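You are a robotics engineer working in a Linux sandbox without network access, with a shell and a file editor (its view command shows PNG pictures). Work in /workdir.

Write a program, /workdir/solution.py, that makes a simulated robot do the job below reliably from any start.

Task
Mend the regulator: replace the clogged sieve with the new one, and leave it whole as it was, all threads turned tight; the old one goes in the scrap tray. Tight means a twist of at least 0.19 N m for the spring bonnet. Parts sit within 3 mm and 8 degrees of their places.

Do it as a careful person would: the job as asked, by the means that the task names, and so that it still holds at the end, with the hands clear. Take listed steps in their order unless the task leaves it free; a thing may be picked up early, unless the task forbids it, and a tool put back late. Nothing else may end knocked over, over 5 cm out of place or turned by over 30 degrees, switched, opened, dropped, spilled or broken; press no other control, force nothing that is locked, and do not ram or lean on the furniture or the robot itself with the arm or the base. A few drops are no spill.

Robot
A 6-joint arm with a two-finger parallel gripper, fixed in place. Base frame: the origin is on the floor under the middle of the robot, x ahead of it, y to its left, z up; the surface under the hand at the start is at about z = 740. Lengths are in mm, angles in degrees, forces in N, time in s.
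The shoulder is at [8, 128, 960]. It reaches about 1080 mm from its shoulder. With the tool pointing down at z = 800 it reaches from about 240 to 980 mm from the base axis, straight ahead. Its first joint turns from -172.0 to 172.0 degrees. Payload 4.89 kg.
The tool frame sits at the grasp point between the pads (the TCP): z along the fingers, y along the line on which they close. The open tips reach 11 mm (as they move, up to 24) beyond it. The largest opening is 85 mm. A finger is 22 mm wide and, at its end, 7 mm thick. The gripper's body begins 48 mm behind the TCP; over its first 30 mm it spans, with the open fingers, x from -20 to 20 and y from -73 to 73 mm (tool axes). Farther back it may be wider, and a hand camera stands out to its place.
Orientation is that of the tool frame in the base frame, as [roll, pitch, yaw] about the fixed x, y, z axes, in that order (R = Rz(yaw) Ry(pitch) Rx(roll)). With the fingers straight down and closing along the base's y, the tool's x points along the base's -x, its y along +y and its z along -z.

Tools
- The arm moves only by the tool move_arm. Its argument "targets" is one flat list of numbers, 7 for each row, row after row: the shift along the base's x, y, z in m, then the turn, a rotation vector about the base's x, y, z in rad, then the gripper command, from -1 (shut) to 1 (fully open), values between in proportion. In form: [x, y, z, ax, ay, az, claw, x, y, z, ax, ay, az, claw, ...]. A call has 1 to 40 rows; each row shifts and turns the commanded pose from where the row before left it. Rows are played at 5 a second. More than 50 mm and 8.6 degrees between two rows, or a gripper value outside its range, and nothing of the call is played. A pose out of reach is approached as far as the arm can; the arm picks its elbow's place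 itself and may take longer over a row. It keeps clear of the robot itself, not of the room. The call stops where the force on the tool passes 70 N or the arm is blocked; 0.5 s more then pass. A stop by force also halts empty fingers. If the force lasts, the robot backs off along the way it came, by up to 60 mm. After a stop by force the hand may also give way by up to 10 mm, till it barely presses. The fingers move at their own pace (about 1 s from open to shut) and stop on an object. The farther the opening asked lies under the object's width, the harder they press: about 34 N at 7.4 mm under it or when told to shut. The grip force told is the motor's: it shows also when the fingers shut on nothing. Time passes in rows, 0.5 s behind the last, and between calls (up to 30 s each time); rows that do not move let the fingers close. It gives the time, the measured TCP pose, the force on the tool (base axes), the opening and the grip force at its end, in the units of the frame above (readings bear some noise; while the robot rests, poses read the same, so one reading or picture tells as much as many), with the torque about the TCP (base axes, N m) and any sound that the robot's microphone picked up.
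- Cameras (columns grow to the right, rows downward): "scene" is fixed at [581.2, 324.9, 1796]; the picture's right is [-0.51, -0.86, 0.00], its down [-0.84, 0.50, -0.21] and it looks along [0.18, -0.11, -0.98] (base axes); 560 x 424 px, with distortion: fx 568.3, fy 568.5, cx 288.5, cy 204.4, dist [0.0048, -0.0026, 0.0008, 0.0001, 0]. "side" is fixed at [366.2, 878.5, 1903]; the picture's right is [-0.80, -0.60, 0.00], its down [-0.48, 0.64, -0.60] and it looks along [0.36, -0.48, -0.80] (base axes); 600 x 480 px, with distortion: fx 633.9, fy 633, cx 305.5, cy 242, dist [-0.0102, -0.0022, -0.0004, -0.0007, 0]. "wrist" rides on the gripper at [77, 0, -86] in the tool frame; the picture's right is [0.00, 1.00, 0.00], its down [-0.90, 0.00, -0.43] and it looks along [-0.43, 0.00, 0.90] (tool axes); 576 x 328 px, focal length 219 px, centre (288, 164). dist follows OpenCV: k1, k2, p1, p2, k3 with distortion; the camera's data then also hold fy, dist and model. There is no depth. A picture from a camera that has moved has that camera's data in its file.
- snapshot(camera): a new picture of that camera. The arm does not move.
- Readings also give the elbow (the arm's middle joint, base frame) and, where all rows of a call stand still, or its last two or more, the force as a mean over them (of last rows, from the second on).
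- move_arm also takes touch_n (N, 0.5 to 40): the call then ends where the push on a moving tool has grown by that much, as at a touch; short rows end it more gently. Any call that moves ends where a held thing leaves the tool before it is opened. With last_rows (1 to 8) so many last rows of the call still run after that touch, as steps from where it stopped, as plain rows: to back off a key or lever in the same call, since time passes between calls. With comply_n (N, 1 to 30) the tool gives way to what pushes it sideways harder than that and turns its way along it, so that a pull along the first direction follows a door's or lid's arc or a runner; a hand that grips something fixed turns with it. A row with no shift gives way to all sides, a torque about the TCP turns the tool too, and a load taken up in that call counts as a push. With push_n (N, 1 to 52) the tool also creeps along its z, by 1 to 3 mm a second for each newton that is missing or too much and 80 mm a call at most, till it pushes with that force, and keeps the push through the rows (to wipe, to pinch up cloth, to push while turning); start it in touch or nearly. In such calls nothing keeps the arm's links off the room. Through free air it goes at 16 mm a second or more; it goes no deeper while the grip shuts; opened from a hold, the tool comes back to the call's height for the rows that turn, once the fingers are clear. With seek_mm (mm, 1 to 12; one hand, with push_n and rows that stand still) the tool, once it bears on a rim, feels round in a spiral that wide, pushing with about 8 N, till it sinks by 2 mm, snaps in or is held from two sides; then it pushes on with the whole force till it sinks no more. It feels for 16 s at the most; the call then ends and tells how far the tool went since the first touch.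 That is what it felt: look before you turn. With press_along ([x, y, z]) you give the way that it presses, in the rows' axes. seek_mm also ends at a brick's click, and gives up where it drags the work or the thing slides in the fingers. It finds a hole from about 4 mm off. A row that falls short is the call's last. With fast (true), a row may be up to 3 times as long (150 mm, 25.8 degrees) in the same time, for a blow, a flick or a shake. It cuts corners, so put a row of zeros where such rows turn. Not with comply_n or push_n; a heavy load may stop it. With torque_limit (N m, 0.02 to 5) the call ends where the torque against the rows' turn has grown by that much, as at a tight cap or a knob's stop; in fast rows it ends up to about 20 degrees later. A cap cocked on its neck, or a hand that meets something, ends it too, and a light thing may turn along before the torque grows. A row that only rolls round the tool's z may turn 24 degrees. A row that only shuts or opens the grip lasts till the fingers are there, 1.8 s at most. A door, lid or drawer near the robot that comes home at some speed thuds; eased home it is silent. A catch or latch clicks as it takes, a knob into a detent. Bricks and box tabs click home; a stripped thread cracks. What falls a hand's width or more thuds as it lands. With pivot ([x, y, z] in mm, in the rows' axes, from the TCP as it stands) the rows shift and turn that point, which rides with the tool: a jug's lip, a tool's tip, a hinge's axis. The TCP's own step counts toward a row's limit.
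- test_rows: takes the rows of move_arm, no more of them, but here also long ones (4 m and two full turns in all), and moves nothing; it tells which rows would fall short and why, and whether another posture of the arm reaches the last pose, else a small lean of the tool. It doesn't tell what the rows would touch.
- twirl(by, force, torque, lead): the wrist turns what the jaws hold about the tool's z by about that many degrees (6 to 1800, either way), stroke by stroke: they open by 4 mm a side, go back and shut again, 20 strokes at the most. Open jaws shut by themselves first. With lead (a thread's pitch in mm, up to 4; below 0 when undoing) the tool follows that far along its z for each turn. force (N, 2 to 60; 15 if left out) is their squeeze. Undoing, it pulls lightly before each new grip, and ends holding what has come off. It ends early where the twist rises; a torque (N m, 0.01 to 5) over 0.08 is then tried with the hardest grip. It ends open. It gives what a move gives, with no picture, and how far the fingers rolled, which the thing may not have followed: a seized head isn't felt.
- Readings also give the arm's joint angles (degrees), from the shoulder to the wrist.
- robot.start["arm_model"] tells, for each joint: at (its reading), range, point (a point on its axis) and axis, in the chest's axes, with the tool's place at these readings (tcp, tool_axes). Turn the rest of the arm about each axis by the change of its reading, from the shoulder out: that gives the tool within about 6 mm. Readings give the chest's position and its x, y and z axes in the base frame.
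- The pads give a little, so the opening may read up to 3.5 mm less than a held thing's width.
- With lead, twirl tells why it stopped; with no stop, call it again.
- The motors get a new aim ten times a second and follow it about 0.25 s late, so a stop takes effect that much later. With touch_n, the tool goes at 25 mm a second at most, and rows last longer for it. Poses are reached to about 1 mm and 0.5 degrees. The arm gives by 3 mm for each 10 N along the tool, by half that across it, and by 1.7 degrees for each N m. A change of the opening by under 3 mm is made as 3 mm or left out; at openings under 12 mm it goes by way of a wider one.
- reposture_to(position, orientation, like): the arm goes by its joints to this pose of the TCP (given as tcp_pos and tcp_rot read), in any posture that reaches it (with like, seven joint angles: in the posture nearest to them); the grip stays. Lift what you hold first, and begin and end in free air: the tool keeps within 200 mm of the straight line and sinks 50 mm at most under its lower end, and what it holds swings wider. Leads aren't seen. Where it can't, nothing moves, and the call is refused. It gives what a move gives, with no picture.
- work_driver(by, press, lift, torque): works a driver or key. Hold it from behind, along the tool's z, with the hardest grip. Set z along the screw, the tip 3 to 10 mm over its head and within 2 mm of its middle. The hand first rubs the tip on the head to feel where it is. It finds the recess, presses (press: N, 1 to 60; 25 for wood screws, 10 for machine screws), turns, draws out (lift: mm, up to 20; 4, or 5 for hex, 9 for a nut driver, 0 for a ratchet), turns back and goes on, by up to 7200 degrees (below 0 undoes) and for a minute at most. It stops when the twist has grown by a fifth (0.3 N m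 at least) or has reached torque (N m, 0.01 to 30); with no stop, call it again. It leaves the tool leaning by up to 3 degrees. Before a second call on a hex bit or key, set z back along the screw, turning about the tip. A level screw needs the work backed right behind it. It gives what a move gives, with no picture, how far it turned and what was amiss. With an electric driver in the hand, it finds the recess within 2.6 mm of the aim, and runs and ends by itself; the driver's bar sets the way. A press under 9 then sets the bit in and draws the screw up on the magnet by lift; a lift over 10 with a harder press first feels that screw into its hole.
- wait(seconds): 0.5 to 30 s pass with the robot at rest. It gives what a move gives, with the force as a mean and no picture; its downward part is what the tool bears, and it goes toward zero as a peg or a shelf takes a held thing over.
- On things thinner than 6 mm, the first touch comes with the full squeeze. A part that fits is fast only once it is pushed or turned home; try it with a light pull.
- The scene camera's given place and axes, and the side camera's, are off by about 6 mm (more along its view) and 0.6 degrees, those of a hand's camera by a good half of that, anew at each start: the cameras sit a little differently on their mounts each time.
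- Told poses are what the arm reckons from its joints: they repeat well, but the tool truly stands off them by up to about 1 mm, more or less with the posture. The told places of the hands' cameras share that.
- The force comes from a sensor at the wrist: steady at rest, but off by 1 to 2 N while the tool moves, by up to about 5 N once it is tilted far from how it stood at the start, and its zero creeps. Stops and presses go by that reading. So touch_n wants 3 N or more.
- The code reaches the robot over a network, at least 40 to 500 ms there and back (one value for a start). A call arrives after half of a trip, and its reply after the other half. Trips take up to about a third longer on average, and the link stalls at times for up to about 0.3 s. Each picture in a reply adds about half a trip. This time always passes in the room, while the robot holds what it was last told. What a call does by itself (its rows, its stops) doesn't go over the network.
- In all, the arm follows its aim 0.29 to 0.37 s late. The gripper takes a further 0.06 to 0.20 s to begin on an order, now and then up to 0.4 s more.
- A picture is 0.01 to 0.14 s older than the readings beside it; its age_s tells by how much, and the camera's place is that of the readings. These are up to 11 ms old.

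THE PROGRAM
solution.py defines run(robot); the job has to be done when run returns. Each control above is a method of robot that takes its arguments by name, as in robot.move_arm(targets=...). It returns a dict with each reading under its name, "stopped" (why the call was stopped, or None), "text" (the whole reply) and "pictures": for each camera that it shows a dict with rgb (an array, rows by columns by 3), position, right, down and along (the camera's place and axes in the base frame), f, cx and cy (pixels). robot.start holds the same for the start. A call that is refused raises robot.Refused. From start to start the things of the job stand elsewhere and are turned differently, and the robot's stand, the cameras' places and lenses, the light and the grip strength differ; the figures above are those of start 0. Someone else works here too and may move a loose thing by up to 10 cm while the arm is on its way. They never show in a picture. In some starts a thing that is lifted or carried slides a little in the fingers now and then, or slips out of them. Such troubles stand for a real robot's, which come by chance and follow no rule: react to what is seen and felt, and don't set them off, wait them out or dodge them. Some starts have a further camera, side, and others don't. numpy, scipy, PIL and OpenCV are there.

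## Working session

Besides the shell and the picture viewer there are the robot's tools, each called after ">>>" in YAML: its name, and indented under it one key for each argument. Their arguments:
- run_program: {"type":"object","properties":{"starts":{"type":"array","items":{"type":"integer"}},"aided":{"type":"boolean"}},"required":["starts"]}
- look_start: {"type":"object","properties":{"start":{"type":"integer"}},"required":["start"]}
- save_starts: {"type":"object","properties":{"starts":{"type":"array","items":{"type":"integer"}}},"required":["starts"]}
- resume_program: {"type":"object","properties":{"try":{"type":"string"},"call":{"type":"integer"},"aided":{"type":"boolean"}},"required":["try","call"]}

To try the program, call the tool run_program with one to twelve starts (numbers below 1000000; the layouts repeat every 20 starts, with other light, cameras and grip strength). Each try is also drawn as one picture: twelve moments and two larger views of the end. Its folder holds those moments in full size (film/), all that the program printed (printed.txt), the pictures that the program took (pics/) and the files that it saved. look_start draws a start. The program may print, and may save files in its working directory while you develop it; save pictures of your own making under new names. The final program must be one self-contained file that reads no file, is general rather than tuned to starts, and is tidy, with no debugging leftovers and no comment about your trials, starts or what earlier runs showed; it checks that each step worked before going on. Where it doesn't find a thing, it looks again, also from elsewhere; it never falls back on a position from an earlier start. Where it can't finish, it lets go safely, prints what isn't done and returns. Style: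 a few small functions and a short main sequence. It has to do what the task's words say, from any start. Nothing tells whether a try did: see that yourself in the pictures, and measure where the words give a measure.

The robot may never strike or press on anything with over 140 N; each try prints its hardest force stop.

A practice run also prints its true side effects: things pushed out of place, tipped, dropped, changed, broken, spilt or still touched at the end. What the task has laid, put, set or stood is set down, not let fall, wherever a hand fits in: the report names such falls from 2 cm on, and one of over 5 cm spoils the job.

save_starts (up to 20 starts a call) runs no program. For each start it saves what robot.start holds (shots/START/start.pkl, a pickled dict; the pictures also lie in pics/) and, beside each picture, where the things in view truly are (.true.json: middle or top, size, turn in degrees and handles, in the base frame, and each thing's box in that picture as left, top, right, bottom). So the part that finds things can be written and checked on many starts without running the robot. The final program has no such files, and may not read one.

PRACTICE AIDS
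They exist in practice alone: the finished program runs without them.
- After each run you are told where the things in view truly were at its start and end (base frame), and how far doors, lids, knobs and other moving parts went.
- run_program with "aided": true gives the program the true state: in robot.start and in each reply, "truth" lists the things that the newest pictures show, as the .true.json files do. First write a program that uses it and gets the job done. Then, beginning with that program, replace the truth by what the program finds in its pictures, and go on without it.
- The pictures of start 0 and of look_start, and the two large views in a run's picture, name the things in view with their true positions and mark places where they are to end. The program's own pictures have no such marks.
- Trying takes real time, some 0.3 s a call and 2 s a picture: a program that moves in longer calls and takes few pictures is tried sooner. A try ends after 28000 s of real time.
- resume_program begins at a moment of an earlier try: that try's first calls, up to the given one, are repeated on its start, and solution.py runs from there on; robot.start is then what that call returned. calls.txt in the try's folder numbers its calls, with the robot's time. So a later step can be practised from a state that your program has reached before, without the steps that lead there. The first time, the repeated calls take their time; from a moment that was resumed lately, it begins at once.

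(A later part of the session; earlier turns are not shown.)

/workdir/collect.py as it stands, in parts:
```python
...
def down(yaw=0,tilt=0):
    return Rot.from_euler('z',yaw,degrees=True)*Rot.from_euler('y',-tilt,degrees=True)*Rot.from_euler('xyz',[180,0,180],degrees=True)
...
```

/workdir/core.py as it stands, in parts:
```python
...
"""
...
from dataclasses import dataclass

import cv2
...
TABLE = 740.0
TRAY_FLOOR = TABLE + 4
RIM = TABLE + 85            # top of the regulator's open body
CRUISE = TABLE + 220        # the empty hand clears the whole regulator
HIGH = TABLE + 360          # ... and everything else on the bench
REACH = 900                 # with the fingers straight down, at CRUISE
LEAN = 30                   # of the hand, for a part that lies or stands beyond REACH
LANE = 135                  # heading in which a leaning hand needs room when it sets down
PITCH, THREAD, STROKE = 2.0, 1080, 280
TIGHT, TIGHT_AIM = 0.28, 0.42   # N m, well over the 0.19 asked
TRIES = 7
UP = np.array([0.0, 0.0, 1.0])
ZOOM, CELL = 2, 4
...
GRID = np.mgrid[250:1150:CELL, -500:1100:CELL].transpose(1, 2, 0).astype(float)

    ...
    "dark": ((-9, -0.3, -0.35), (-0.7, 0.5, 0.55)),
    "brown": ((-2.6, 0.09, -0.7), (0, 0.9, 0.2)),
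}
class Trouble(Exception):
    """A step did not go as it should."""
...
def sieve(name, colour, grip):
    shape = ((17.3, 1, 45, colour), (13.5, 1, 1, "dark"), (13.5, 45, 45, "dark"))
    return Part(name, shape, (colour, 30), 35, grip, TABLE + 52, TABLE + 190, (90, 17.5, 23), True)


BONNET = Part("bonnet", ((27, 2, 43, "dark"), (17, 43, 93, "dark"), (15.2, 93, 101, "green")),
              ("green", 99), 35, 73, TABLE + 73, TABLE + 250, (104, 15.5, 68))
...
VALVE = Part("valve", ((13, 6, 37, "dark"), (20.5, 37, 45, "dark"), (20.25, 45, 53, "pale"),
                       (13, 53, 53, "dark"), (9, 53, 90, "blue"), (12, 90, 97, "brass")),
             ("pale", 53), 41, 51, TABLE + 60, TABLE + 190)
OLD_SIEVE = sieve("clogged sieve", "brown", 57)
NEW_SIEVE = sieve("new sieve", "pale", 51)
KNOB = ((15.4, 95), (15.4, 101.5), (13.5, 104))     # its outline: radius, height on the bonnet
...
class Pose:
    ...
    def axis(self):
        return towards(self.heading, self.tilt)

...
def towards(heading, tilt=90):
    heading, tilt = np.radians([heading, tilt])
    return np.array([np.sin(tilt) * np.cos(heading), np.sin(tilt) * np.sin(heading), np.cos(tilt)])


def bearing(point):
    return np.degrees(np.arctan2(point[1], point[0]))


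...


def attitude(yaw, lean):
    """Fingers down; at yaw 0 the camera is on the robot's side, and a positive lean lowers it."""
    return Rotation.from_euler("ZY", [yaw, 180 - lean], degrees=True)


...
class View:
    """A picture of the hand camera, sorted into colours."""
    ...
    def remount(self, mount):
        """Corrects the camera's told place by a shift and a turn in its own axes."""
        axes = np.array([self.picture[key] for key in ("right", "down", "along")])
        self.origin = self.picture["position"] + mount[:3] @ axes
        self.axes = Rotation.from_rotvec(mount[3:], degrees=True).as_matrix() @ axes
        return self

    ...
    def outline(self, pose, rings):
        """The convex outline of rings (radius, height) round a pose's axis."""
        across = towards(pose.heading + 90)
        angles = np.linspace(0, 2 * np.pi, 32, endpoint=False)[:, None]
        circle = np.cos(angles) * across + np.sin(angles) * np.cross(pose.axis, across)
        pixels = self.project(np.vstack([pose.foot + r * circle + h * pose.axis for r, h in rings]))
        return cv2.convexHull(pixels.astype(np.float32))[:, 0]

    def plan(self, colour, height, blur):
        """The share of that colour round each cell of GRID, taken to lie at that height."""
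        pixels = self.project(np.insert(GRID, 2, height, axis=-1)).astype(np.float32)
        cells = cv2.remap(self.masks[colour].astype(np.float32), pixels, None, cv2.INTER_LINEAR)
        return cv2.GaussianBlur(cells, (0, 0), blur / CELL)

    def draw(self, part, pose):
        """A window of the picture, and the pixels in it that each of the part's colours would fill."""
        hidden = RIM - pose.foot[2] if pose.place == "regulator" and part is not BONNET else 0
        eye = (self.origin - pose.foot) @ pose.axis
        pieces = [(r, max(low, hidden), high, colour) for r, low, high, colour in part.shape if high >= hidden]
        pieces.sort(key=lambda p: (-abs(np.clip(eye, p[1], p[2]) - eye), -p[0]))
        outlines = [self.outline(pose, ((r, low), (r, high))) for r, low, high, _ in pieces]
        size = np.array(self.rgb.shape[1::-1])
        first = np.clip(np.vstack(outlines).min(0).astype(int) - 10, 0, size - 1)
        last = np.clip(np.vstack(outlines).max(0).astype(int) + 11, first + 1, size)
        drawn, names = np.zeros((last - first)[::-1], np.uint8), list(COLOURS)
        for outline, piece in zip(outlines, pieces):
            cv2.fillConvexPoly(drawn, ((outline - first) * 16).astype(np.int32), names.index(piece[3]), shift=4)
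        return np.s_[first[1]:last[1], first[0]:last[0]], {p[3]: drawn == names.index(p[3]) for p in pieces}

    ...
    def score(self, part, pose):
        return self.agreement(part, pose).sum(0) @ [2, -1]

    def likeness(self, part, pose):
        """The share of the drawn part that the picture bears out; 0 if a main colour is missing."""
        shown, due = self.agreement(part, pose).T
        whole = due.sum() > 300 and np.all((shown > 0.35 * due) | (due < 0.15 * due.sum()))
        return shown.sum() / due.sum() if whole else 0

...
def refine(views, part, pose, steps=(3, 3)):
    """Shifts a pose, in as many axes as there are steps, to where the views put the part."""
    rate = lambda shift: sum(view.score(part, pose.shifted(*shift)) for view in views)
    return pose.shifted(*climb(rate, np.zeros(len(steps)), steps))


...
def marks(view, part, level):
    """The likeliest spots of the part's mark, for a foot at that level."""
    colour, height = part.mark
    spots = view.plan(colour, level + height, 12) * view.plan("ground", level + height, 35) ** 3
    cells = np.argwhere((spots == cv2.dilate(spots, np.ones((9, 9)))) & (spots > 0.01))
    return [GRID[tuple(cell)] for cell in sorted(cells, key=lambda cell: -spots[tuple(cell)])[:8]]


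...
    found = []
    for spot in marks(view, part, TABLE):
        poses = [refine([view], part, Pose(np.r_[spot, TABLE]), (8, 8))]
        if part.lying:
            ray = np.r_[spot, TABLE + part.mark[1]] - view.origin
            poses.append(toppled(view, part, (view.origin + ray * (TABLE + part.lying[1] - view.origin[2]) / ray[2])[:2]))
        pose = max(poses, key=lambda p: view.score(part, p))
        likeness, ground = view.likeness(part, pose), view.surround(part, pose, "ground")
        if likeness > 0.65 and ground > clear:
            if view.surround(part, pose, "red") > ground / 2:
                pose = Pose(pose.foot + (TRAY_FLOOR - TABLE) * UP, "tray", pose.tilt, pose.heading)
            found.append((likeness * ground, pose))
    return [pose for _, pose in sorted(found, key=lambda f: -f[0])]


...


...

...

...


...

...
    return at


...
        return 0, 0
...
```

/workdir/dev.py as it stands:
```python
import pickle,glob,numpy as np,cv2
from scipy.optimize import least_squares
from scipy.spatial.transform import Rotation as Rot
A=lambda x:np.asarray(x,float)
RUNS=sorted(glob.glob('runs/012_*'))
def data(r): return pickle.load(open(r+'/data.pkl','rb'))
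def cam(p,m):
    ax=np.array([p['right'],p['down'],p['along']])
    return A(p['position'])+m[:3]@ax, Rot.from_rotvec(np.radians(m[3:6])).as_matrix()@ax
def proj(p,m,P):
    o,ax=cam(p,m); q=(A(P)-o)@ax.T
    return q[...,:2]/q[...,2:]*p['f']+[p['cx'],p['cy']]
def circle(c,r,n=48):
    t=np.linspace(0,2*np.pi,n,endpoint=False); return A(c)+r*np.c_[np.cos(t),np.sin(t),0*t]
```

```bash
cd /workdir && python3 - <<'E'
s=open('core.py').read()
s=s.replace("from dataclasses import dataclass\n","from contextlib import suppress\nfrom dataclasses import dataclass\n")
s=s.replace("REACH = 920 ","REACH = 900 ")
s=s.replace('''GRID = np.mgrid''','''STATIONS = [(r * np.cos(a), r * np.sin(a)) for a in np.radians([25, 50, 0, -25]) for r in (760, 520)]
GRID = np.mgrid''')
s=s.replace('''def sightings(view, part):
    """Where the view shows the part standing or lying free, best first."""''','''def sightings(view, part, clear):
    """Where the view shows the part standing or lying with that share of bare ground round it, best first."""''').replace("ground > 0.4:","ground > clear:")
s=s.replace('''def attitude(yaw''','''def apart(a, b):
    return np.hypot(a[0] - b[0], a[1] - b[1])


def attitude(yaw''')
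s+='''

def knob_pixel(view, pose):
    """The middle of the green patch nearest to the bonnet's knob."""
    _, _, stats, middles = cv2.connectedComponentsWithStats(np.uint8(view.rgb @ [-0.75, 1, -0.25] > 0.12))
    patches = middles[1:][stats[1:, cv2.CC_STAT_AREA] > 500]
    if not len(patches):
        raise Trouble("the knob is not to be seen")
    return min(patches, key=lambda pixel: apart(pixel, view.outline(pose, KNOB).mean(0)))


def calibrate(views, pose):
    """The camera's mounting error and the regulator's axis that make all views of the knob agree."""
    seen = [knob_pixel(view, pose) for view in views]

    def misfit(values):
        knob = Pose(np.r_[values[6:], BONNET.seat])
        drawn = [cv2.moments(view.remount(values[:6]).outline(knob, KNOB)) for view in views]
        pixels = np.array([(m["m10"] / m["m00"], m["m01"] / m["m00"]) for m in drawn]) - seen
        return np.r_[pixels.ravel() / 0.6, values[:3] / 3, values[3:6] / 0.35]

    slopes = lambda values: np.array([misfit(values + d) - misfit(values - d) for d in np.eye(8) / 20]).T * 10
    fit = least_squares(misfit, np.r_[np.zeros(6), pose.foot[:2]], slopes, loss="soft_l1", f_scale=2)
    if np.median(np.abs(fit.fun)) > 2:
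        raise Trouble("the views of the knob disagree")
    return fit.x[:6], fit.x[6:]


def crowding(view, blur):
    """A function that tells how far the bench is covered round given points."""
    covered = 1 - view.plan("wood", TABLE, blur)

    def at(points):
        cells = np.clip(((points[..., :2] - GRID[0, 0]) / CELL).astype(int), 0, np.subtract(covered.shape, 1))
        return covered[cells[..., 0], cells[..., 1]]
    return at


def grip_attitude(view, part, pose):
    """The yaw and lean at which the hand has most room round a part."""
    if pose.place == "regulator":
        return 0, 0
    if pose.tilt:
        ends = (0, 180) if part.reversible else (0,)
        lean, best, yaws = LEAN, 0, [(pose.heading + end + 330) % 360 - 150 for end in ends]
    elif apart(pose.foot, (0, 0)) > REACH:
        lean, best = LEAN, bearing(pose.foot)
        yaws = best + np.arange(-30, 21, 10)
    else:
        lean, best, yaws = 0, 0, np.arange(-75, 76, 15)
    crowd, middle = crowding(view, 8), pose.foot + part.mark[1] * pose.axis
    hand = [(0, 45, 0), (0, -45, 0), (0, 65, 0), (0, -65, 0)] + [(77, 0, -86)] * bool(lean)
    return min(yaws, key=lambda yaw: crowd(middle + attitude(yaw, lean).apply(hand)).sum() + abs(yaw - best) / 300), lean


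# ---------------------------------------------------------------- moving

class Hand:
    """Keeps the commanded pose and turns goals into rows."""

    def __init__(self, robot):
        self.robot, self.reading, self.opening = robot, robot.start, 85.0
        self.take_stock()

    def take_stock(self):
        self.position = np.array(self.reading["tcp_pos"], float)
        self.attitude = Rotation.from_euler("xyz", self.reading["tcp_rot"], degrees=True)
        _, across, along = self.attitude.as_matrix().T
        joints = self.reading["joint angles"]
        rough = joints[0] - joints[-1]
        self.yaw = rough + (bearing(across) + 90 - rough) % 360 - 180
        self.lean = np.degrees(np.arctan2(along @ towards(self.yaw), -along[2]))

    def move(self, position=None, yaw=None, lean=None, opening=None, step=30, rest=0, **guards):
        """Goes in a straight line, and tells whether it got there without a stop."""
        start = np.r_[self.position, self.yaw, self.lean]
        goal = np.r_[start[:3] if position is None else position,
                     start[3] if yaw is None else yaw, start[4] if lean is None else lean]
        self.opening = opening or self.opening
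        claw, way = self.opening / 42.5 - 1, goal - start
        rolling = start[4] == goal[4] == 0 and np.linalg.norm(way[:3]) < 2
        count = np.ceil(max(np.linalg.norm(way[:3]) / step, np.linalg.norm(way[3:]) / (20 if rolling else 7.5)))
        rows = []
        for point in np.linspace(start, goal, int(count) + 1):
            turned = attitude(*point[3:])
            rows.append([*(point[:3] - self.position) / 1000, *(turned * self.attitude.inv()).as_rotvec(), claw])
            self.position, self.attitude, (self.yaw, self.lean) = point[:3], turned, point[3:]
        rows += [[0] * 6 + [claw]] * rest
        for first in range(0, len(rows), 40):
            self.reading = self.robot.move_arm(targets=np.ravel(rows[first:first + 40]).tolist(), **guards)
            if self.reading["stopped"]:
                break
        if self.reading["stopped"] or "push_n" in guards or np.linalg.norm(self.reading["tcp_pos"] - goal[:3]) > 4:
            self.take_stock()
            return False
        return True

    def go(self, *goal, **options):
        if not self.move(*goal, **options):
            raise Trouble(self.reading["stopped"] or "the arm fell short")

    def travel(self, position, yaw=0, lean=0, opening=None):
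        """Rises first and sinks last."""
        top = max(self.position[2], position[2])
        if top > self.position[2] + 10:
            self.go(reachable(self.position, top) if top > CRUISE else np.r_[self.position[:2], top])
        if top > position[2] + 10:
            self.go(reachable(position, top), yaw, lean, opening)
        self.go(position, yaw, lean, opening)

    def shut(self, part):
        self.move(opening=part.width - 9, rest=2)
        if not self.holds(part):
            raise Trouble(f"the fingers missed the {part.name}")

    def holds(self, part):
        return self.reading["grip_force"] > 5 and abs(self.reading["gripper_width"] + 1 - part.width) < 4

    def release(self, part):
        self.move(opening=part.width + 20, rest=1)

    def twist(self):
        return self.reading["wrist_torque"][2]


def reachable(point, height):
    """The point at that height, drawn in to where the fingers can point down."""
    limit = REACH - 0.35 * max(height - CRUISE, 0)
    return np.r_[np.multiply(point[:2], min(1, limit / apart(point, (0, 0)))), height]


# ---------------------------------------------------------------- the job

class Bench:
    def __init__(self, robot):
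        self.robot, self.hand = robot, Hand(robot)
        self.wood, self.mount, self.axis = None, np.zeros(6), None
        self.view, self.last, self.tray = None, {}, None

    def look(self, position=None, yaw=0):
        if position is not None:
            self.hand.travel(position, yaw, 0, 85)
        picture = self.robot.snapshot(camera="wrist")["pictures"]["wrist"]
        if self.wood is None:
            self.wood = np.median(picture["rgb"][:130, 100:-100], axis=(0, 1))
        self.view = View(picture, self.wood, self.mount)
        return self.view

    def look_over(self, point, height):
        return self.look(reachable((point[0] + 50, point[1]), height))

    def survey(self, near=None):
        """Views of the whole bench, the nearest first."""
        stations = STATIONS if near is None else [near] + sorted(STATIONS, key=lambda s: apart(s, near))
        return (self.look(reachable(station, HIGH)) for station in stations)

    def find_regulator(self):
        for view in self.survey():
            for spot in marks(view, BONNET, BONNET.seat):
                pose = refine([view], BONNET, Pose(np.r_[spot, BONNET.seat]), (8, 8))
                if view.likeness(BONNET, pose) > 0.75:
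                    again = self.look_over(pose.foot, HIGH)
                    pose = refine([again], BONNET, pose, (6, 6))
                    if again.likeness(BONNET, pose) > 0.75:
                        with suppress(Trouble):
                            return self.measure_regulator(pose)
        raise Trouble("the regulator is not to be seen")

    def measure_regulator(self, pose):
        out, views = bearing(pose.foot), []
        for turn, ahead, inward, above in ((0, 0, 30, 225), (-90, 0, 30, 225), (-90, 55, 70, 140), (-90, 0, 0, 132),
                                           (0, 0, 0, 132), (90, 0, 0, 132), (90, 55, 70, 140), (90, 70, 30, 225)):
            position = pose.foot + ahead * towards(out + turn) - inward * towards(out) + above * UP
            views.append(self.look(position, out + turn))
        self.mount, self.axis = calibrate(views, pose)
        for part in (BONNET, VALVE, OLD_SIEVE):
            self.last[part] = self.seat(part)

    def seat(self, part):
        return Pose(np.r_[self.axis, part.seat], "regulator")

    def find_tray(self):
        def middle(view):
            red = view.plan("red", TRAY_FLOOR + 15, 30)
            return GRID[red > red.max() - 0.1].mean(0) if red.max() > 0.65 else None

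        for view in self.survey(self.axis if self.tray is None else self.tray):
            spot = middle(view)
            self.tray = None if spot is None else middle(self.look_over(spot, HIGH))
            if self.tray is not None:
                return Pose(np.r_[self.tray, TRAY_FLOOR], "tray")
        raise Trouble("the scrap tray is not to be seen")

    def free_spot(self, leaning):
        """A bare place near the regulator, with a free lane beside it for a leaning hand."""
        crowd = crowding(self.look(reachable(self.axis - [170, 0], HIGH)), 35)
        cost = 30 * crowd(GRID) + np.linalg.norm(GRID - self.axis + [100, 0], axis=-1) / 100
        if leaning:
            cost += sum(10 * crowd(GRID + length * towards(LANE)[:2]) for length in (80, 160))
        cost[np.abs(np.linalg.norm(GRID, axis=-1) - 660) > 180] = np.inf
        spot = GRID[np.unravel_index(cost.argmin(), cost.shape)]
        if crowd(spot) > 0.15:
            raise Trouble("there is no free place on the bench")
        return Pose(np.r_[spot, TABLE])

    def seated(self, part):
        """The part's pose in the regulator, if it is there."""
        views = [self.look(np.r_[self.axis, CRUISE + 5 * (part is BONNET)], yaw) for yaw in (70, 0)]
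        pose = refine(views, part, self.seat(part), (1, 1, 4))
        if apart(pose.foot, self.axis) < 4 and all(view.likeness(part, pose) > 0.6 for view in views):
            return pose

    def sighted(self, view, part, clear):
        """Sightings that can't be the regulator or one of the other parts."""
        taken = [self.axis] + [pose.foot for other, pose in self.last.items() if other is not part]
        return [pose for pose in sightings(view, part, clear) if all(apart(pose.foot, spot) > 30 for spot in taken)]

    def confirm(self, part, guess, height, clear=0.45):
        """The part's pose as seen from right above a guess, if it is about there."""
        middle = lambda pose: pose.foot + part.mark[1] * pose.axis
        view = self.look_over(middle(guess), height)
        return next((p for p in self.sighted(view, part, clear) if apart(middle(p), middle(guess)) < 45), None)

    def search(self, part, near):
        for clear in (0.7, 0.45):
            for view in self.survey(near):
                for pose in self.sighted(view, part, clear)[:3]:
                    pose = self.confirm(part, pose, HIGH, clear)
                    pose = pose and self.confirm(part, pose, CRUISE)
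                    if pose:
                        return pose
        raise Trouble(f"the {part.name} is not to be seen")

    def find(self, part):
        """Looks where the part was last, then in the regulator, then all over the bench."""
        last = self.last.get(part)
        pose = self.confirm(part, last, CRUISE) if last and last.place != "regulator" else None
        pose = pose or last and self.seated(part) or self.search(part, last.foot if last else self.axis)
        self.last[part] = pose
        return pose

    def reach_for(self, part, pose, yaw, lean):
        """Brings the open fingers round a part, and makes sure that it is still there."""
        hand, along = self.hand, attitude(yaw, lean).apply(UP)
        tcp = pose.foot + (part.lying[2] if pose.tilt else part.grip) * pose.axis
        tcp += along / along[2] * max(0, (TRAY_FLOOR if pose.place == "tray" else TABLE) + 29 - tcp[2])
        hand.travel(np.r_[tcp[:2], CRUISE], yaw, lean, part.width + 20)
        hand.go(tcp, step=5, touch_n=8)
        view = self.look()
        seen = refine([view], part, pose, (2, 2))
        if view.likeness(part, seen) < 0.55 or apart(seen.foot, pose.foot) > 3.5:
            raise Trouble(f"the {part.name} is no longer where it was")

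    def lower(self, part, tcp, yaw, lean, place):
        """Carries the held part over to where the TCP belongs and lowers it till it stands."""
        hand = self.hand
        hand.go(np.r_[hand.position[:2], part.carry], step=15)
        hand.go(np.r_[tcp[:2], part.carry], yaw, lean, step=25)
        if hand.move(tcp + 45 * UP, step=5, touch_n=6):
            hand.move(tcp - 5 * UP, step=2, touch_n=4)
        if place == "regulator" and hand.holds(part) and hand.position[2] > tcp[2] + 14:
            hand.move(rest=1, push_n=6, seek_mm=3)
        if not hand.holds(part):
            raise Trouble(f"the {part.name} slipped out")
        if hand.position[2] > tcp[2] + 14:
            raise Trouble(f"the {part.name} does not go down")

    def carry(self, part, pose, yaw, lean, goal):
        """Takes a part and sets it down upright at the goal, or else back where it was."""
        hand = self.hand
        try:
            self.reach_for(part, pose, yaw, lean)
            hand.shut(part)
            origin = np.array(hand.reading["tcp_pos"])
            foot = attitude(yaw, lean).inv().apply(pose.foot - origin) * [1, 0, 1]
            new_lean = lean - pose.tilt
            new_yaw = 0 if new_lean == 0 else LANE if new_lean < 0 else LANE - 180
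            try:
                self.lower(part, goal.foot - attitude(new_yaw, new_lean).apply(foot), new_yaw, new_lean, goal.place)
                self.last[part] = goal
            except Trouble:
                if hand.holds(part):
                    self.lower(part, origin, yaw, lean, pose.place)
                raise
        finally:
            hand.release(part)
            hand.move(np.r_[hand.position[:2], max(CRUISE, hand.position[2])], step=15)

    def bring(self, part, place):
        """Moves a part to the bench, the tray or the regulator, until it is seen there."""
        for _ in range(TRIES):
            pose = self.find(part)
            high = pose.foot[2] - part.seat > (14 if part is BONNET else 3)
            if pose.place == place and not (place == "regulator" and high):
                return
            yaw, lean = grip_attitude(self.view, part, pose)
            goal = (self.free_spot(bool(lean)) if lean or place == "bench"
                    else self.find_tray() if place == "tray" else self.seat(part))
            try:
                self.carry(part, pose, yaw, lean, goal)
            except Trouble as trouble:
                print(f"Trying again: {trouble}")
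        raise Trouble(f"the {part.name} would not go to the {place}")

    def stroke(self, sense, **guards):
        """Takes a new grip on the bonnet and turns it, following the thread; sense 1 undoes it."""
        hand, middle = self.hand, self.hand.reading["joint angles"][0]
        hand.release(BONNET)
        hand.go(np.r_[self.axis, hand.position[2]], lean=0)
        hand.go(yaw=middle - sense * STROKE / 2)
        hand.shut(BONNET)
        return hand.move(hand.position + sense * STROKE / 360 * PITCH * UP, middle + sense * STROKE / 2, **guards)

    def unscrew(self):
        hand = self.hand
        self.reach_for(BONNET, self.find(BONNET), 0, 0)
        for count in range(1, 12):
            self.stroke(1)
            if count * STROKE > THREAD:
                held = hand.position
                free = hand.move(held + 7 * UP, step=1.5, touch_n=7)
                hand.move(held, step=2)
                if free:
                    return self.withdraw()
        raise Trouble("the bonnet does not come loose")

    def snug(self):
        """Turns on in small steps, and gives the highest steady twist."""
        twists = []
        while len(twists) < 10 and max(twists, default=0) < TIGHT_AIM:
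            self.hand.move(yaw=self.hand.yaw - 3.5, rest=3)
            twists.append(self.hand.twist())
        return max(twists)

    def screw_down(self):
        self.reach_for(BONNET, self.last[BONNET], 0, 0)
        for count in range(1, 10):
            stopped = not self.stroke(-1, torque_limit=0.3)
            if (stopped or count * STROKE > THREAD) and self.snug() > TIGHT:
                self.withdraw()
                if abs(self.find(BONNET).foot[2] - BONNET.seat) > 3:
                    raise Trouble("the bonnet has jammed before its seat")
                return
        raise Trouble("the bonnet does not get tight")

    def withdraw(self):
        self.hand.release(BONNET)
        self.hand.move(np.r_[self.hand.position[:2], max(CRUISE, self.hand.position[2])], step=15)


def run(robot):
    bench = Bench(robot)
    steps = [
        ("find the regulator", bench.find_regulator),
        ("find the new sieve", lambda: bench.find(NEW_SIEVE)),
        ("unscrew the bonnet", bench.unscrew),
        ("lift off the bonnet", lambda: bench.bring(BONNET, "bench")),
        ("lift out the valve", lambda: bench.bring(VALVE, "bench")),
        ("scrap the clogged sieve", lambda: bench.bring(OLD_SIEVE, "tray")),
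        ("put in the new sieve", lambda: bench.bring(NEW_SIEVE, "regulator")),
        ("put back the valve", lambda: bench.bring(VALVE, "regulator")),
        ("put on the bonnet", lambda: bench.bring(BONNET, "regulator")),
        ("screw the bonnet tight", bench.screw_down),
        ("see that the clogged sieve is in the tray", lambda: bench.bring(OLD_SIEVE, "tray")),
    ]
    try:
        while steps:
            steps[0][1]()
            steps.pop(0)
        print("The regulator is mended.")
    except (Trouble, robot.Refused) as trouble:
        print(f"Stopped: {trouble}. Not done: {', '.join(name for name, _ in steps)}.")
    bench.withdraw()
'''
open('core.py','w').write(s)
E
cat > shim.py <<'E'


# ======== debug shim
import builtins, pickle, traceback, time as _t
_LOG=open('log.txt','w'); _PICS=[]
def _l(*a): builtins.print(*a,file=_LOG,flush=True)
def print(*a): builtins.print(*a); _l('PRINT',*a)
_N={'bonnet':'spring bonnet','valve':'valve cartridge'}
class _R:
    def __init__(s,r): s.r=r; s.start=r.start; s.Refused=r.Refused; s.truth=[]; s.t=0; s.n=0
    def __getattr__(s,k):
        def f(**kw):
            res=getattr(s.r,k)(**kw); s.t=res.get('time_s',s.t); s.n+=1
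            if k=='snapshot':
                s.truth=res.get('truth',[]); _PICS.append(dict(t=s.t,pic=res['pictures'][kw['camera']],truth=s.truth))
            return res
        return f
def _fmt(x):
    if isinstance(x,Pose): return f'<{x.place} {x.foot.round(1)} t{x.tilt:.0f} h{x.heading:.0f}>'
    if isinstance(x,Part): return x.name
    if isinstance(x,np.ndarray): return str(x.round(1))
    if isinstance(x,float): return f'{x:.2f}'
    return '' if isinstance(x,View) else str(x)
def _wrap(name):
    old=getattr(Bench,name)
    def f(self,*a,**k):
        try: out=old(self,*a,**k)
        except Trouble as e: _l(f'{self.robot.t:6.1f} #{self.robot.n}',name,*map(_fmt,a),'TROUBLE',e); raise
        extra=''
        if isinstance(out,Pose) and a and isinstance(a[0],Part):
            T=[t for t in self.robot.truth if t['name']==_N.get(a[0].name,a[0].name)]
            extra=f'L {self.view.likeness(a[0],out):.2f} pic {len(_PICS)-1}'
            if T: extra+=f" ERR {(out.foot-[*T[0]['centre'][:2],T[0]['foot_top_z'][0]]).round(1)} tilt {T[0]['tilt']}"
        if name=='reach_for':
            s=refine([self.view],a[0],a[1],(2,2)); extra=f'L {self.view.likeness(a[0],s):.2f} shift {(s.foot-a[1].foot).round(1)[:2]}'
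        if name=='measure_regulator': extra=f'mount {self.mount.round(2)} axis {self.axis.round(2)} wood {self.wood}'
        if name=='lower': extra=f'high {self.hand.position[2]-a[1][2]:.1f} off {(self.hand.position-a[1])[:2].round(1)}'
        _l(f'{self.robot.t:6.1f} #{self.robot.n}',name,*map(_fmt,a),'->',_fmt(out),extra); return out
    setattr(Bench,name,f)
for _n in 'measure_regulator find_tray free_spot seated confirm search reach_for lower stroke snug unscrew'.split():
    if hasattr(Bench,_n): _wrap(_n)
_mv=Hand.move
def _move(self,*a,**k):
    ok=_mv(self,*a,**k); r=self.reading
    _l(f"      mv {r['time_s']} {'ok' if ok else 'NO'} {r['tcp_pos']} d {(r['tcp_pos']-self.position).round(1)} y{self.yaw:.0f} l{self.lean:.1f} w {r['gripper_width']} g {r['grip_force']} F {r['contact_force']} T {r['wrist_torque'][2]} j7 {r['joint angles'][-1]}",{q:v for q,v in k.items() if q not in('step','rest','opening','yaw','lean')} or '',(r['stopped'] or '')[:70])
    return ok
Hand.move=_move
_run=run
def run(robot):
    t0=_t.process_time()
    try: _run(_R(robot))
    except Exception: _l(traceback.format_exc()); builtins.print(traceback.format_exc()[-600:])
    finally:
        _l('cpu',_t.process_time()-t0); pickle.dump(_PICS,open('pics.pkl','wb'))
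E
cat core.py shim.py > solution.py && python3 -c "import solution" && rm -f log.txt && wc -l core.py
```

```text
610 core.py
```

>>> run_program:
  starts: [42,41]
  aided: true

```text
start 42: the program ran to its end; ended at 282 s after 148 calls; force stops 0; side effects: none; picture: runs/013_start42/film.png
truly, at the start (base frame, mm): new sieve middle [634.0, 567.0, 762.0], turned -115.0 degrees; spring bonnet middle [680.0, 390.0, 865.0], turned -90.0 degrees; scrap top [650.0, 110.0, 744.0], turned -90.0 degrees
truly, at the end (base frame, mm): new sieve middle [634.0, 567.0, 762.0], turned -115.0 degrees; valve cartridge middle [535.0, 276.0, 770.0], turned -90.0 degrees; slip ring middle [535.0, 276.0, 789.0], turned -90.0 degrees; valve spring middle [535.0, 276.0, 808.0], turned -90.0 degrees; spring plate middle [535.0, 276.0, 828.0], turned -90.0 degrees; spring bonnet middle [539.0, 392.0, 792.0], turned -52.0 degrees; clogged sieve middle [680.0, 390.0, 814.0], turned -90.0 degrees; scrap top [650.0, 110.0, 744.0], turned -90.0 degrees
Stopped: the clogged sieve is not to be seen. Not done: scrap the clogged sieve, put in the new sieve, put back the valve, put on the bonnet, screw the bonnet tight, see that the clogged sieve is in the tray.

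start 41: the program ran to its end; ended at 199 s after 107 calls; force stops 0; side effects: none; picture: runs/013_start41/film.png
truly, at the start (base frame, mm): new sieve middle [737.0, 724.0, 762.0], turned -175.0 degrees; spring bonnet middle [730.0, 440.0, 865.0], turned -90.0 degrees; scrap top [700.0, 160.0, 744.0], turned -90.0 degrees
truly, at the end (base frame, mm): new sieve middle [737.0, 724.0, 762.0], turned -175.0 degrees; valve cartridge middle [581.0, 324.0, 770.0], turned -90.0 degrees; slip ring middle [581.0, 324.0, 789.0], turned -90.0 degrees; valve spring middle [581.0, 324.0, 808.0], turned -90.0 degrees; spring plate middle [581.0, 324.0, 828.0], turned -90.0 degrees; spring bonnet middle [591.0, 441.0, 792.0], turned -52.0 degrees; clogged sieve middle [730.0, 440.0, 814.0], turned -90.0 degrees; scrap top [700.0, 160.0, 744.0], turned -90.0 degrees; regulator leaflet middle [1019.0, 542.0, 873.0], turned -80.0 degrees; scrap tray middle [700.0, 160.0, 755.0], turned -90.0 degrees
 line 167, in agreement
    window, areas = self.draw(part, pose)
                    ~~~~~~~~~^^^^^^^^^^^^
  File "solution.py", line 158, in draw
    first = np.clip(np.vstack(outlines).min(0).astype(int) - 10, 0, size - 1)
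                    ~~~~~~~~~^^^^^^^^^^
    return _nx.concatenate(arrs, 0, dtype=dtype, casting=casting)
           ~~~~~~~~~~~~~~~^^^^^^^^^^^^^^^^^^^^^^^^^^^^^^^^^^^^^^^
ValueError: need at least one array to concatenate
```

```bash
cd /workdir && grep -v '  mv' runs/013_start42/log.txt | cut -c1-210; grep -v '  mv' runs/013_start41/log.txt | head -8| cut -c1-210; grep -n '  mv' runs/013_start42/log.txt | sed -n '14,70p' | cut -c1-190
```

```text
  27.9 #24 measure_regulator <bench [680.4 384.9 813. ] t0 h0> -> None mount [ 4.06 -1.47 -2.24  0.13 -0.17 -0.31] axis [679.32 390.31] wood [218. 171. 111.]
  37.2 #29 confirm new sieve <bench [632.5 570.  740. ] t0 h0> 1100.00 0.70 -> <bench [633.5 568.  740. ] t0 h0> L 0.82 pic 11 ERR [-0.5  1.   0. ] tilt 0
  41.2 #32 confirm new sieve <bench [633.5 568.  740. ] t0 h0> 960.00 -> <bench [633.  566.8 740. ] t0 h0> L 0.89 pic 12 ERR [-1.  -0.2  0. ] tilt 0
  41.2 #32 search new sieve [679.3 390.3] -> <bench [633.  566.8 740. ] t0 h0> L 0.89 pic 12 ERR [-1.  -0.2  0. ] tilt 0
  47.1 #36 seated bonnet -> <regulator [678.6 390.1 813. ] t0 h0> L 0.98 pic 14 ERR [-1.4  0.1  0. ] tilt 0
  53.3 #39 reach_for bonnet <regulator [678.6 390.1 813. ] t0 h0> 0 0 -> None L 0.97 shift [-0.2  0.2]
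  65.0 #44 stroke 1 -> True 
  77.6 #49 stroke 1 -> True 
  90.2 #54 stroke 1 -> True 
 102.7 #59 stroke 1 -> True 
 110.3 #63 unscrew -> None 
 116.5 #67 seated bonnet -> <regulator [679.2 389.9 817.1] t0 h0> L 0.98 pic 17 ERR [-0.8 -0.1 -1.9] tilt 0
 121.1 #70 free_spot False -> <bench [538. 392. 740.] t0 h0> 
 130.3 #74 reach_for bonnet <regulator [679.2 389.9 817.1] t0 h0> 0 0 -> None L 0.98 shift [0.7 0.6]
 149.9 #79 lower bonnet [538.7 392.  813.1] 0 0.00 bench -> None high -1.6 off [0.4 0.2]
 156.7 #83 confirm bonnet <bench [538. 392. 740.] t0 h0> 960.00 -> <bench [537.8 392.2 740. ] t0 h0> L 0.95 pic 20 ERR [-1.2  0.2  0. ] tilt 0
 162.2 #87 seated valve -> <regulator [679.5 390.5 799. ] t0 h0> L 0.84 pic 22 ERR [-0.5  0.5 -1. ] tilt 0
 166.9 #90 free_spot False -> <bench [534. 276. 740.] t0 h0> 
 177.5 #94 reach_for valve <regulator [679.5 390.5 799. ] t0 h0> 0 0 -> None L 0.84 shift [ 0.8 -0.6]
 195.6 #99 lower valve [534.3 276.  791.5] 0 0.00 bench -> None high -1.0 off [-0.1  0. ]
 202.6 #103 confirm valve <bench [534. 276. 740.] t0 h0> 960.00 -> <bench [534.  275.8 740. ] t0 h0> L 0.73 pic 25 ERR [-1.  -0.2  0. ] tilt 0
 208.5 #107 seated clogged sieve -> None 
 278.6 #146 confirm clogged sieve <bench [ 871.5 -368.5  740. ] t0 h0> 1100.00 0.45 -> None 
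 278.6 #146 search clogged sieve [679.3 390.3 792. ] TROUBLE the clogged sieve is not to be seen
PRINT Stopped: the clogged sieve is not to be seen. Not done: scrap the clogged sieve, put in the new sieve, put back the valve, put on the bonnet, screw the bonnet tight, see that the clogged sieve is in the t
cpu 10.937603412
  27.4 #24 measure_regulator <bench [727.6 441.2 813. ] t0 h0> -> None mount [-1.52  0.19 -7.42  0.42  0.02 -0.01] axis [729.43 440.71] wood [221. 186. 136.]
  36.2 #29 confirm new sieve <bench [738.  726.2 740. ] t0 h0> 1100.00 0.70 -> <bench [719.1 714.3 757.5] t90 h31> L 0.82 pic 11 ERR [-17.9  -9.7  17.5] tilt 0
  39.8 #32 confirm new sieve <bench [719.1 714.3 757.5] t90 h31> 960.00 -> <bench [738.5 725.2 740. ] t0 h0> L 0.90 pic 12 ERR [1.5 1.2 0. ] tilt 0
  39.8 #32 search new sieve [729.4 440.7] -> <bench [738.5 725.2 740. ] t0 h0> L 0.90 pic 12 ERR [1.5 1.2 0. ] tilt 0
  45.2 #36 seated bonnet -> <regulator [728.4 440.2 813. ] t0 h0> L 0.98 pic 14 ERR [-1.6  0.2  0. ] tilt 0
  51.1 #39 reach_for bonnet <regulator [728.4 440.2 813. ] t0 h0> 0 0 -> None L 0.98 shift [-0.6  0.8]
  61.5 #44 stroke 1 -> True 
  74.4 #49 stroke 1 -> True 
14:      mv 27.9 ok [620.4, 430.6, 1038.4] d [ 0.6 -0.4  0.4] y119 l0.0 w 85.2 g 0.1 F [-0.3, -0.2, 0.0] T 0.0 j7 -92.7  
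16:      mv 30.0 ok [620.4, 430.5, 1099.7] d [ 0.6 -0.5 -0.3] y119 l0.0 w 85.2 g 0.1 F [0.1, 0.3, -0.2] T -0.02 j7 -92.7  
17:      mv 34.2 ok [679.3, 390.5, 1100.0] d [-0.   0.2  0. ] y0 l0.0 w 85.2 g 0.1 F [-0.1, 0.7, -0.1] T -0.01 j7 21.8  
18:      mv 37.2 ok [652.7, 546.0, 1099.7] d [-0.5  0.5 -0.3] y0 l0.0 w 85.2 g 0.1 F [-0.2, 0.2, -0.2] T 0.0 j7 33.1  
20:      mv 39.1 ok [654.5, 545.0, 1099.8] d [-0.   1.1 -0.2] y0 l0.0 w 85.2 g 0.1 F [-0.2, 0.5, -0.2] T -0.01 j7 32.9  
21:      mv 41.2 ok [683.6, 568.4, 960.1] d [0.1 0.4 0.1] y0 l0.0 w 85.2 g 0.1 F [0.0, 0.5, 0.1] T 0.01 j7 33.2  
24:      mv 45.0 ok [679.2, 391.2, 964.6] d [-0.1  0.9 -0.4] y70 l0.0 w 85.2 g 0.0 F [0.1, 0.4, 0.2] T -0.01 j7 -48.1  
25:      mv 47.1 ok [680.1, 390.6, 964.9] d [ 0.8  0.3 -0.1] y0 l0.0 w 85.2 g 0.0 F [0.2, 0.9, -0.3] T -0.01 j7 21.9  
27:      mv 49.2 ok [678.2, 390.4, 959.9] d [-0.4  0.3 -0.1] y0 l0.0 w 55.2 g 0.1 F [0.3, 0.5, 0.2] T 0.01 j7 21.9  
28:      mv 53.3 ok [678.7, 390.6, 886.9] d [0.1 0.5 0.9] y0 l0.0 w 55.2 g 0.1 F [0.4, 0.5, 0.5] T 0.01 j7 21.9 {'touch_n': 8} 
30:      mv 54.9 ok [678.7, 390.6, 886.9] d [0.1 0.5 0.9] y0 l0.0 w 55.2 g 0.1 F [0.1, 0.4, 0.4] T 0.01 j7 21.9  
31:      mv 56.1 ok [679.3, 390.3, 887.0] d [-0. -0.  1.] y0 l0.0 w 55.2 g 0.1 F [0.3, 0.4, 0.5] T 0.0 j7 21.8  
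32:      mv 58.4 ok [679.3, 390.2, 886.0] d [-0.  -0.1  0. ] y-118 l0.0 w 55.2 g 0.2 F [0.0, 0.1, -0.1] T 0.01 j7 139.7  
33:      mv 61.1 ok [680.0, 390.0, 887.3] d [ 0.7 -0.3  1.3] y-118 l0.0 w 35.3 g 43.1 F [3.0, -2.1, 2.2] T -0.01 j7 139.8  
34:      mv 65.0 ok [680.2, 389.9, 888.9] d [ 0.9 -0.4  1.3] y162 l0.0 w 35.3 g 44.1 F [2.8, -2.1, 1.8] T -0.05 j7 -139.7  
36:      mv 66.6 ok [679.3, 390.4, 887.7] d [-0.   0.1  0.1] y162 l0.0 w 55.2 g 0.2 F [0.2, 0.4, 0.1] T 0.01 j7 -139.8  
37:      mv 67.7 ok [679.3, 390.4, 887.7] d [-0.   0.1  0.1] y162 l0.0 w 55.2 g 0.0 F [0.3, 0.4, -0.1] T 0.01 j7 -139.8  
38:      mv 71.7 ok [679.2, 390.6, 887.8] d [-0.1  0.3  0.2] y-118 l0.0 w 55.2 g 0.0 F [-0.3, 0.1, 0.3] T 0.0 j7 140.0  
39:      mv 73.7 ok [680.1, 390.3, 888.1] d [ 0.8 -0.   0.5] y-118 l0.0 w 35.6 g 37.5 F [2.6, -0.8, 0.2] T -0.01 j7 140.0  
40:      mv 77.6 ok [680.4, 389.7, 890.0] d [ 1.1 -0.6  0.9] y162 l0.0 w 35.6 g 37.1 F [2.4, -1.3, -0.3] T -0.06 j7 -140.2  
42:      mv 79.2 ok [679.6, 390.4, 889.8] d [0.3 0.1 0.7] y162 l0.0 w 54.9 g 0.1 F [0.0, 0.1, -0.2] T -0.01 j7 -139.8  
43:      mv 80.3 ok [679.6, 390.4, 889.8] d [0.3 0.1 0.7] y162 l0.0 w 54.9 g 0.0 F [-0.1, 0.0, -0.3] T -0.01 j7 -139.8  
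44:      mv 84.3 ok [679.7, 390.6, 889.4] d [0.4 0.3 0.3] y-118 l0.0 w 54.9 g 0.1 F [0.1, 0.4, 0.1] T -0.01 j7 140.1  
45:      mv 86.4 ok [680.1, 390.2, 889.7] d [ 0.8 -0.1  0.6] y-118 l0.0 w 36.0 g 40.3 F [2.6, -0.9, 0.5] T -0.01 j7 140.1  
46:      mv 90.2 ok [680.5, 389.7, 891.2] d [ 1.2 -0.6  0.5] y162 l0.0 w 36.0 g 39.9 F [2.4, -1.5, -0.3] T -0.04 j7 -140.2  
48:      mv 91.9 ok [679.5, 390.5, 891.2] d [0.2 0.2 0.5] y162 l0.0 w 54.9 g 0.0 F [0.1, 0.0, -0.4] T -0.01 j7 -139.8  
49:      mv 93.0 ok [679.5, 390.5, 891.2] d [0.2 0.2 0.5] y162 l0.0 w 54.9 g 0.0 F [0.0, -0.2, -0.1] T -0.02 j7 -139.8  
50:      mv 96.8 ok [679.5, 390.6, 890.7] d [0.2 0.3 0. ] y-118 l0.0 w 54.9 g 0.1 F [0.2, 0.3, 0.5] T -0.01 j7 140.1  
51:      mv 98.8 ok [680.1, 390.1, 890.8] d [ 0.8 -0.2  0.1] y-118 l0.0 w 35.3 g 36.7 F [2.4, -1.0, 0.9] T -0.03 j7 140.1  
52:      mv 102.7 ok [679.6, 390.4, 892.6] d [0.3 0.1 0.4] y162 l0.0 w 35.3 g 36.2 F [2.5, -1.3, 0.3] T -0.03 j7 -140.1  
54:      mv 104.8 ok [679.4, 390.6, 899.1] d [ 0.1  0.3 -0.1] y162 l0.0 w 35.3 g 36.1 F [0.0, 0.3, -0.9] T -0.02 j7 -140.1 {'touch_n': 7} 
55:      mv 106.6 ok [680.1, 389.7, 892.5] d [ 0.8 -0.6  0.3] y162 l0.0 w 35.3 g 36.3 F [2.7, -2.1, 1.1] T -0.01 j7 -140.1  
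56:      mv 108.3 ok [679.4, 390.4, 892.6] d [0.1 0.1 0.4] y162 l0.0 w 55.2 g 0.0 F [0.4, 0.1, 0.0] T 0.0 j7 -140.0  
57:      mv 110.3 ok [679.1, 390.4, 959.5] d [-0.2  0.1 -0.5] y162 l0.0 w 55.2 g 0.1 F [0.1, 0.0, 0.0] T -0.02 j7 -140.0  
59:      mv 114.4 ok [679.6, 390.5, 965.0] d [0.3 0.2 0. ] y70 l0.0 w 85.2 g 0.1 F [0.4, 0.3, -0.1] T -0.01 j7 -48.1  
60:      mv 116.5 ok [679.5, 390.6, 965.1] d [0.2 0.3 0.1] y0 l0.0 w 85.2 g 0.0 F [0.2, 0.2, -0.1] T 0.0 j7 21.9  
62:      mv 118.8 ok [679.2, 390.7, 1100.0] d [-0.1  0.4  0. ] y0 l0.0 w 85.2 g 0.0 F [0.1, 0.6, -0.1] T -0.01 j7 21.9  
63:      mv 121.1 ok [509.7, 390.6, 1100.8] d [0.4 0.3 0.8] y0 l0.0 w 85.2 g 0.0 F [0.4, 0.4, 0.3] T -0.01 j7 28.1  
65:      mv 124.2 ok [679.5, 389.8, 1099.7] d [ 0.3 -0.1 -0.3] y0 l0.0 w 55.2 g 0.1 F [-0.1, 0.3, 0.1] T -0.01 j7 21.8  
66:      mv 126.4 ok [679.8, 390.0, 959.9] d [ 0.6  0.1 -0.1] y0 l0.0 w 55.2 g 0.1 F [0.2, 0.4, 0.3] T 0.01 j7 21.8  
67:      mv 130.3 ok [679.9, 389.8, 890.2] d [ 0.7 -0.1  0.1] y0 l0.0 w 55.2 g 0.1 F [0.4, 0.4, 0.8] T 0.0 j7 21.8 {'touch_n': 8} 
69:      mv 132.6 ok [679.9, 389.9, 890.2] d [0.7 0.  0.1] y0 l0.0 w 36.0 g 37.9 F [0.2, 0.7, 1.0] T -0.01 j7 21.8  
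70:      mv 135.1 ok [679.5, 389.9, 990.2] d [0.3 0.  0.2] y0 l0.0 w 36.0 g 37.6 F [0.4, 0.3, -0.6] T -0.03 j7 21.8  
71:      mv 137.3 ok [538.9, 392.2, 990.5] d [0.2 0.2 0.5] y0 l0.0 w 35.6 g 37.5 F [0.2, 0.0, -0.4] T -0.01 j7 26.9  
72:      mv 143.8 ok [539.1, 392.7, 858.5] d [0.4 0.7 0.4] y0 l0.0 w 35.6 g 37.3 F [0.0, 0.1, -0.2] T 0.01 j7 27.0 {'touch_n': 6} 
73:      mv 149.9 NO [539.1, 392.2, 811.5] d [0. 0. 0.] y-0 l-0.0 w 35.6 g 37.4 F [0.1, 0.1, 0.7] T 0.0 j7 27.0 {'touch_n': 4} stopped in row 26: the force on the tool changed by as much as 
75:      mv 151.6 ok [539.0, 392.2, 811.5] d [-0.1  0.   0. ] y-0 l-0.0 w 54.9 g 0.0 F [-0.1, 0.3, 0.6] T 0.0 j7 27.0  
76:      mv 154.7 ok [539.0, 392.1, 960.0] d [-0.1 -0.1  0. ] y-0 l-0.0 w 54.9 g 0.1 F [0.3, 0.2, -0.4] T -0.03 j7 27.0  
77:      mv 156.7 ok [587.9, 391.9, 960.4] d [-0.1 -0.1  0.4] y0 l0.0 w 85.2 g 0.0 F [-0.1, 0.4, 0.5] T -0.01 j7 24.9  
79:      mv 160.1 ok [679.5, 390.6, 960.3] d [0.2 0.3 0.3] y70 l0.0 w 85.2 g 0.0 F [-0.1, 0.2, 0.0] T -0.02 j7 -48.4  
80:      mv 162.2 ok [679.3, 390.7, 960.0] d [-0.   0.4  0. ] y0 l0.0 w 85.2 g 0.1 F [0.0, 0.0, 0.1] T -0.01 j7 21.4  
82:      mv 164.6 ok [678.8, 390.5, 1100.1] d [-0.5  0.2  0.1] y0 l0.0 w 85.2 g 0.0 F [0.2, 0.4, -0.1] T -0.02 j7 21.4  
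83:      mv 166.9 ok [509.4, 389.8, 1099.9] d [ 0.1 -0.5 -0.1] y0 l0.0 w 85.2 g 0.0 F [0.6, 0.2, 0.1] T 0.0 j7 27.6  
85:      mv 170.0 ok [679.6, 389.9, 1099.9] d [ 0.1 -0.6 -0.1] y0 l0.0 w 61.1 g 0.0 F [0.1, 0.4, 0.1] T -0.01 j7 21.3  
86:      mv 172.1 ok [679.7, 389.8, 960.5] d [ 0.2 -0.7  0.5] y0 l0.0 w 61.1 g 0.0 F [0.1, 0.3, 0.1] T -0.01 j7 21.3  
87:      mv 177.5 ok [679.8, 390.0, 850.3] d [ 0.3 -0.5  0.3] y0 l0.0 w 61.1 g 0.0 F [0.0, -0.2, 0.3] T 0.01 j7 21.3 {'touch_n': 8} 
89:      mv 179.9 ok [679.8, 390.1, 850.5] d [ 0.3 -0.4  0.5] y0 l0.0 w 40.9 g 43.5 F [0.2, -0.1, 0.3] T 0.01 j7 21.3  
```

```bash
cd /workdir && python3 - <<'E'
s=open('core.py').read()
s=s.replace('''    "brown": (''','''    "shade": ((-9, -0.3, -0.7), (-0.45, 0.5, 0.55)),
    "brown": (''')
s=s.replace('(13.5, 1, 1, "dark"), (13.5, 45, 45, "dark")','(13.5, 1, 1, "shade"), (13.5, 45, 45, "shade")')
s=s.replace('''        hidden = RIM - pose.foot[2] if pose.place == "regulator" and part is not BONNET else 0
''','''        hidden = RIM - max(pose.foot[2], part.seat) if pose.place == "regulator" and part is not BONNET else 0
''')
s=s.replace('''pose = max(poses, key=lambda p: view.score(part, p))''','''pose = max(poses, key=lambda p: view.score(part, p) * (0.75 if p.tilt else 1))''')
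s=s.replace('''self.look(np.r_[self.axis, CRUISE + 5 * (part is BONNET)], yaw)''','''self.look(np.r_[self.axis, part.seat + part.shape[-1][2] + 48], yaw)''')
open('core.py','w').write(s)
E
python3 t9.py > o.txt; tail -1 o.txt; grep POSE o.txt | awk '{for(i=1;i<=NF;i++) if($i=="ang" && $(i+1)<36) print}' | cut -c1-150; cat core.py shim.py > solution.py
```

```text
Traceback (most recent call last):
  File "/workdir/t9.py", line 15, in <module>
    S=sightings(v,part)
TypeError: sightings() missing 1 required positional argument: 'clear'
```

>>> run_program:
  starts: [42,41]
  aided: true

```text
start 42: the program ran to its end; ended at 467 s after 219 calls; force stops 0; side effects: none; picture: runs/014_start42/film.png
truly, at the start (base frame, mm): new sieve middle [634.0, 567.0, 762.0], turned -115.0 degrees; spring bonnet middle [680.0, 390.0, 865.0], turned -90.0 degrees; scrap top [650.0, 110.0, 744.0], turned -90.0 degrees
truly, at the end (base frame, mm): new sieve middle [680.0, 390.0, 814.0], turned -99.0 degrees; spring bonnet middle [680.0, 390.0, 865.0], turned -51.0 degrees; clogged sieve middle [649.0, 109.0, 766.0], turned -90.0 degrees; scrap top [650.0, 110.0, 744.0], turned -90.0 degrees; scrap tray middle [650.0, 110.0, 755.0], turned -90.0 degrees; yellow parts bin middle [970.0, -90.0, 770.0], turned -90.0 degrees
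The regulator is mended.

start 41: the program ran to its end; ended at 632 s after 325 calls; force stops 0; side effects: none; picture: runs/014_start41/film.png
truly, at the start (base frame, mm): new sieve middle [737.0, 724.0, 762.0], turned -175.0 degrees; spring bonnet middle [730.0, 440.0, 865.0], turned -90.0 degrees; scrap top [700.0, 160.0, 744.0], turned -90.0 degrees
truly, at the end (base frame, mm): new sieve middle [730.0, 440.0, 814.0], turned 93.0 degrees; spring bonnet middle [730.0, 440.0, 865.0], turned -51.0 degrees; clogged sieve middle [701.0, 160.0, 766.0], turned -90.0 degrees; scrap top [700.0, 160.0, 744.0], turned -90.0 degrees; scrap tray middle [700.0, 160.0, 755.0], turned -90.0 degrees; yellow parts bin middle [1020.0, -40.0, 770.0], turned -90.0 degrees
The regulator is mended.
```

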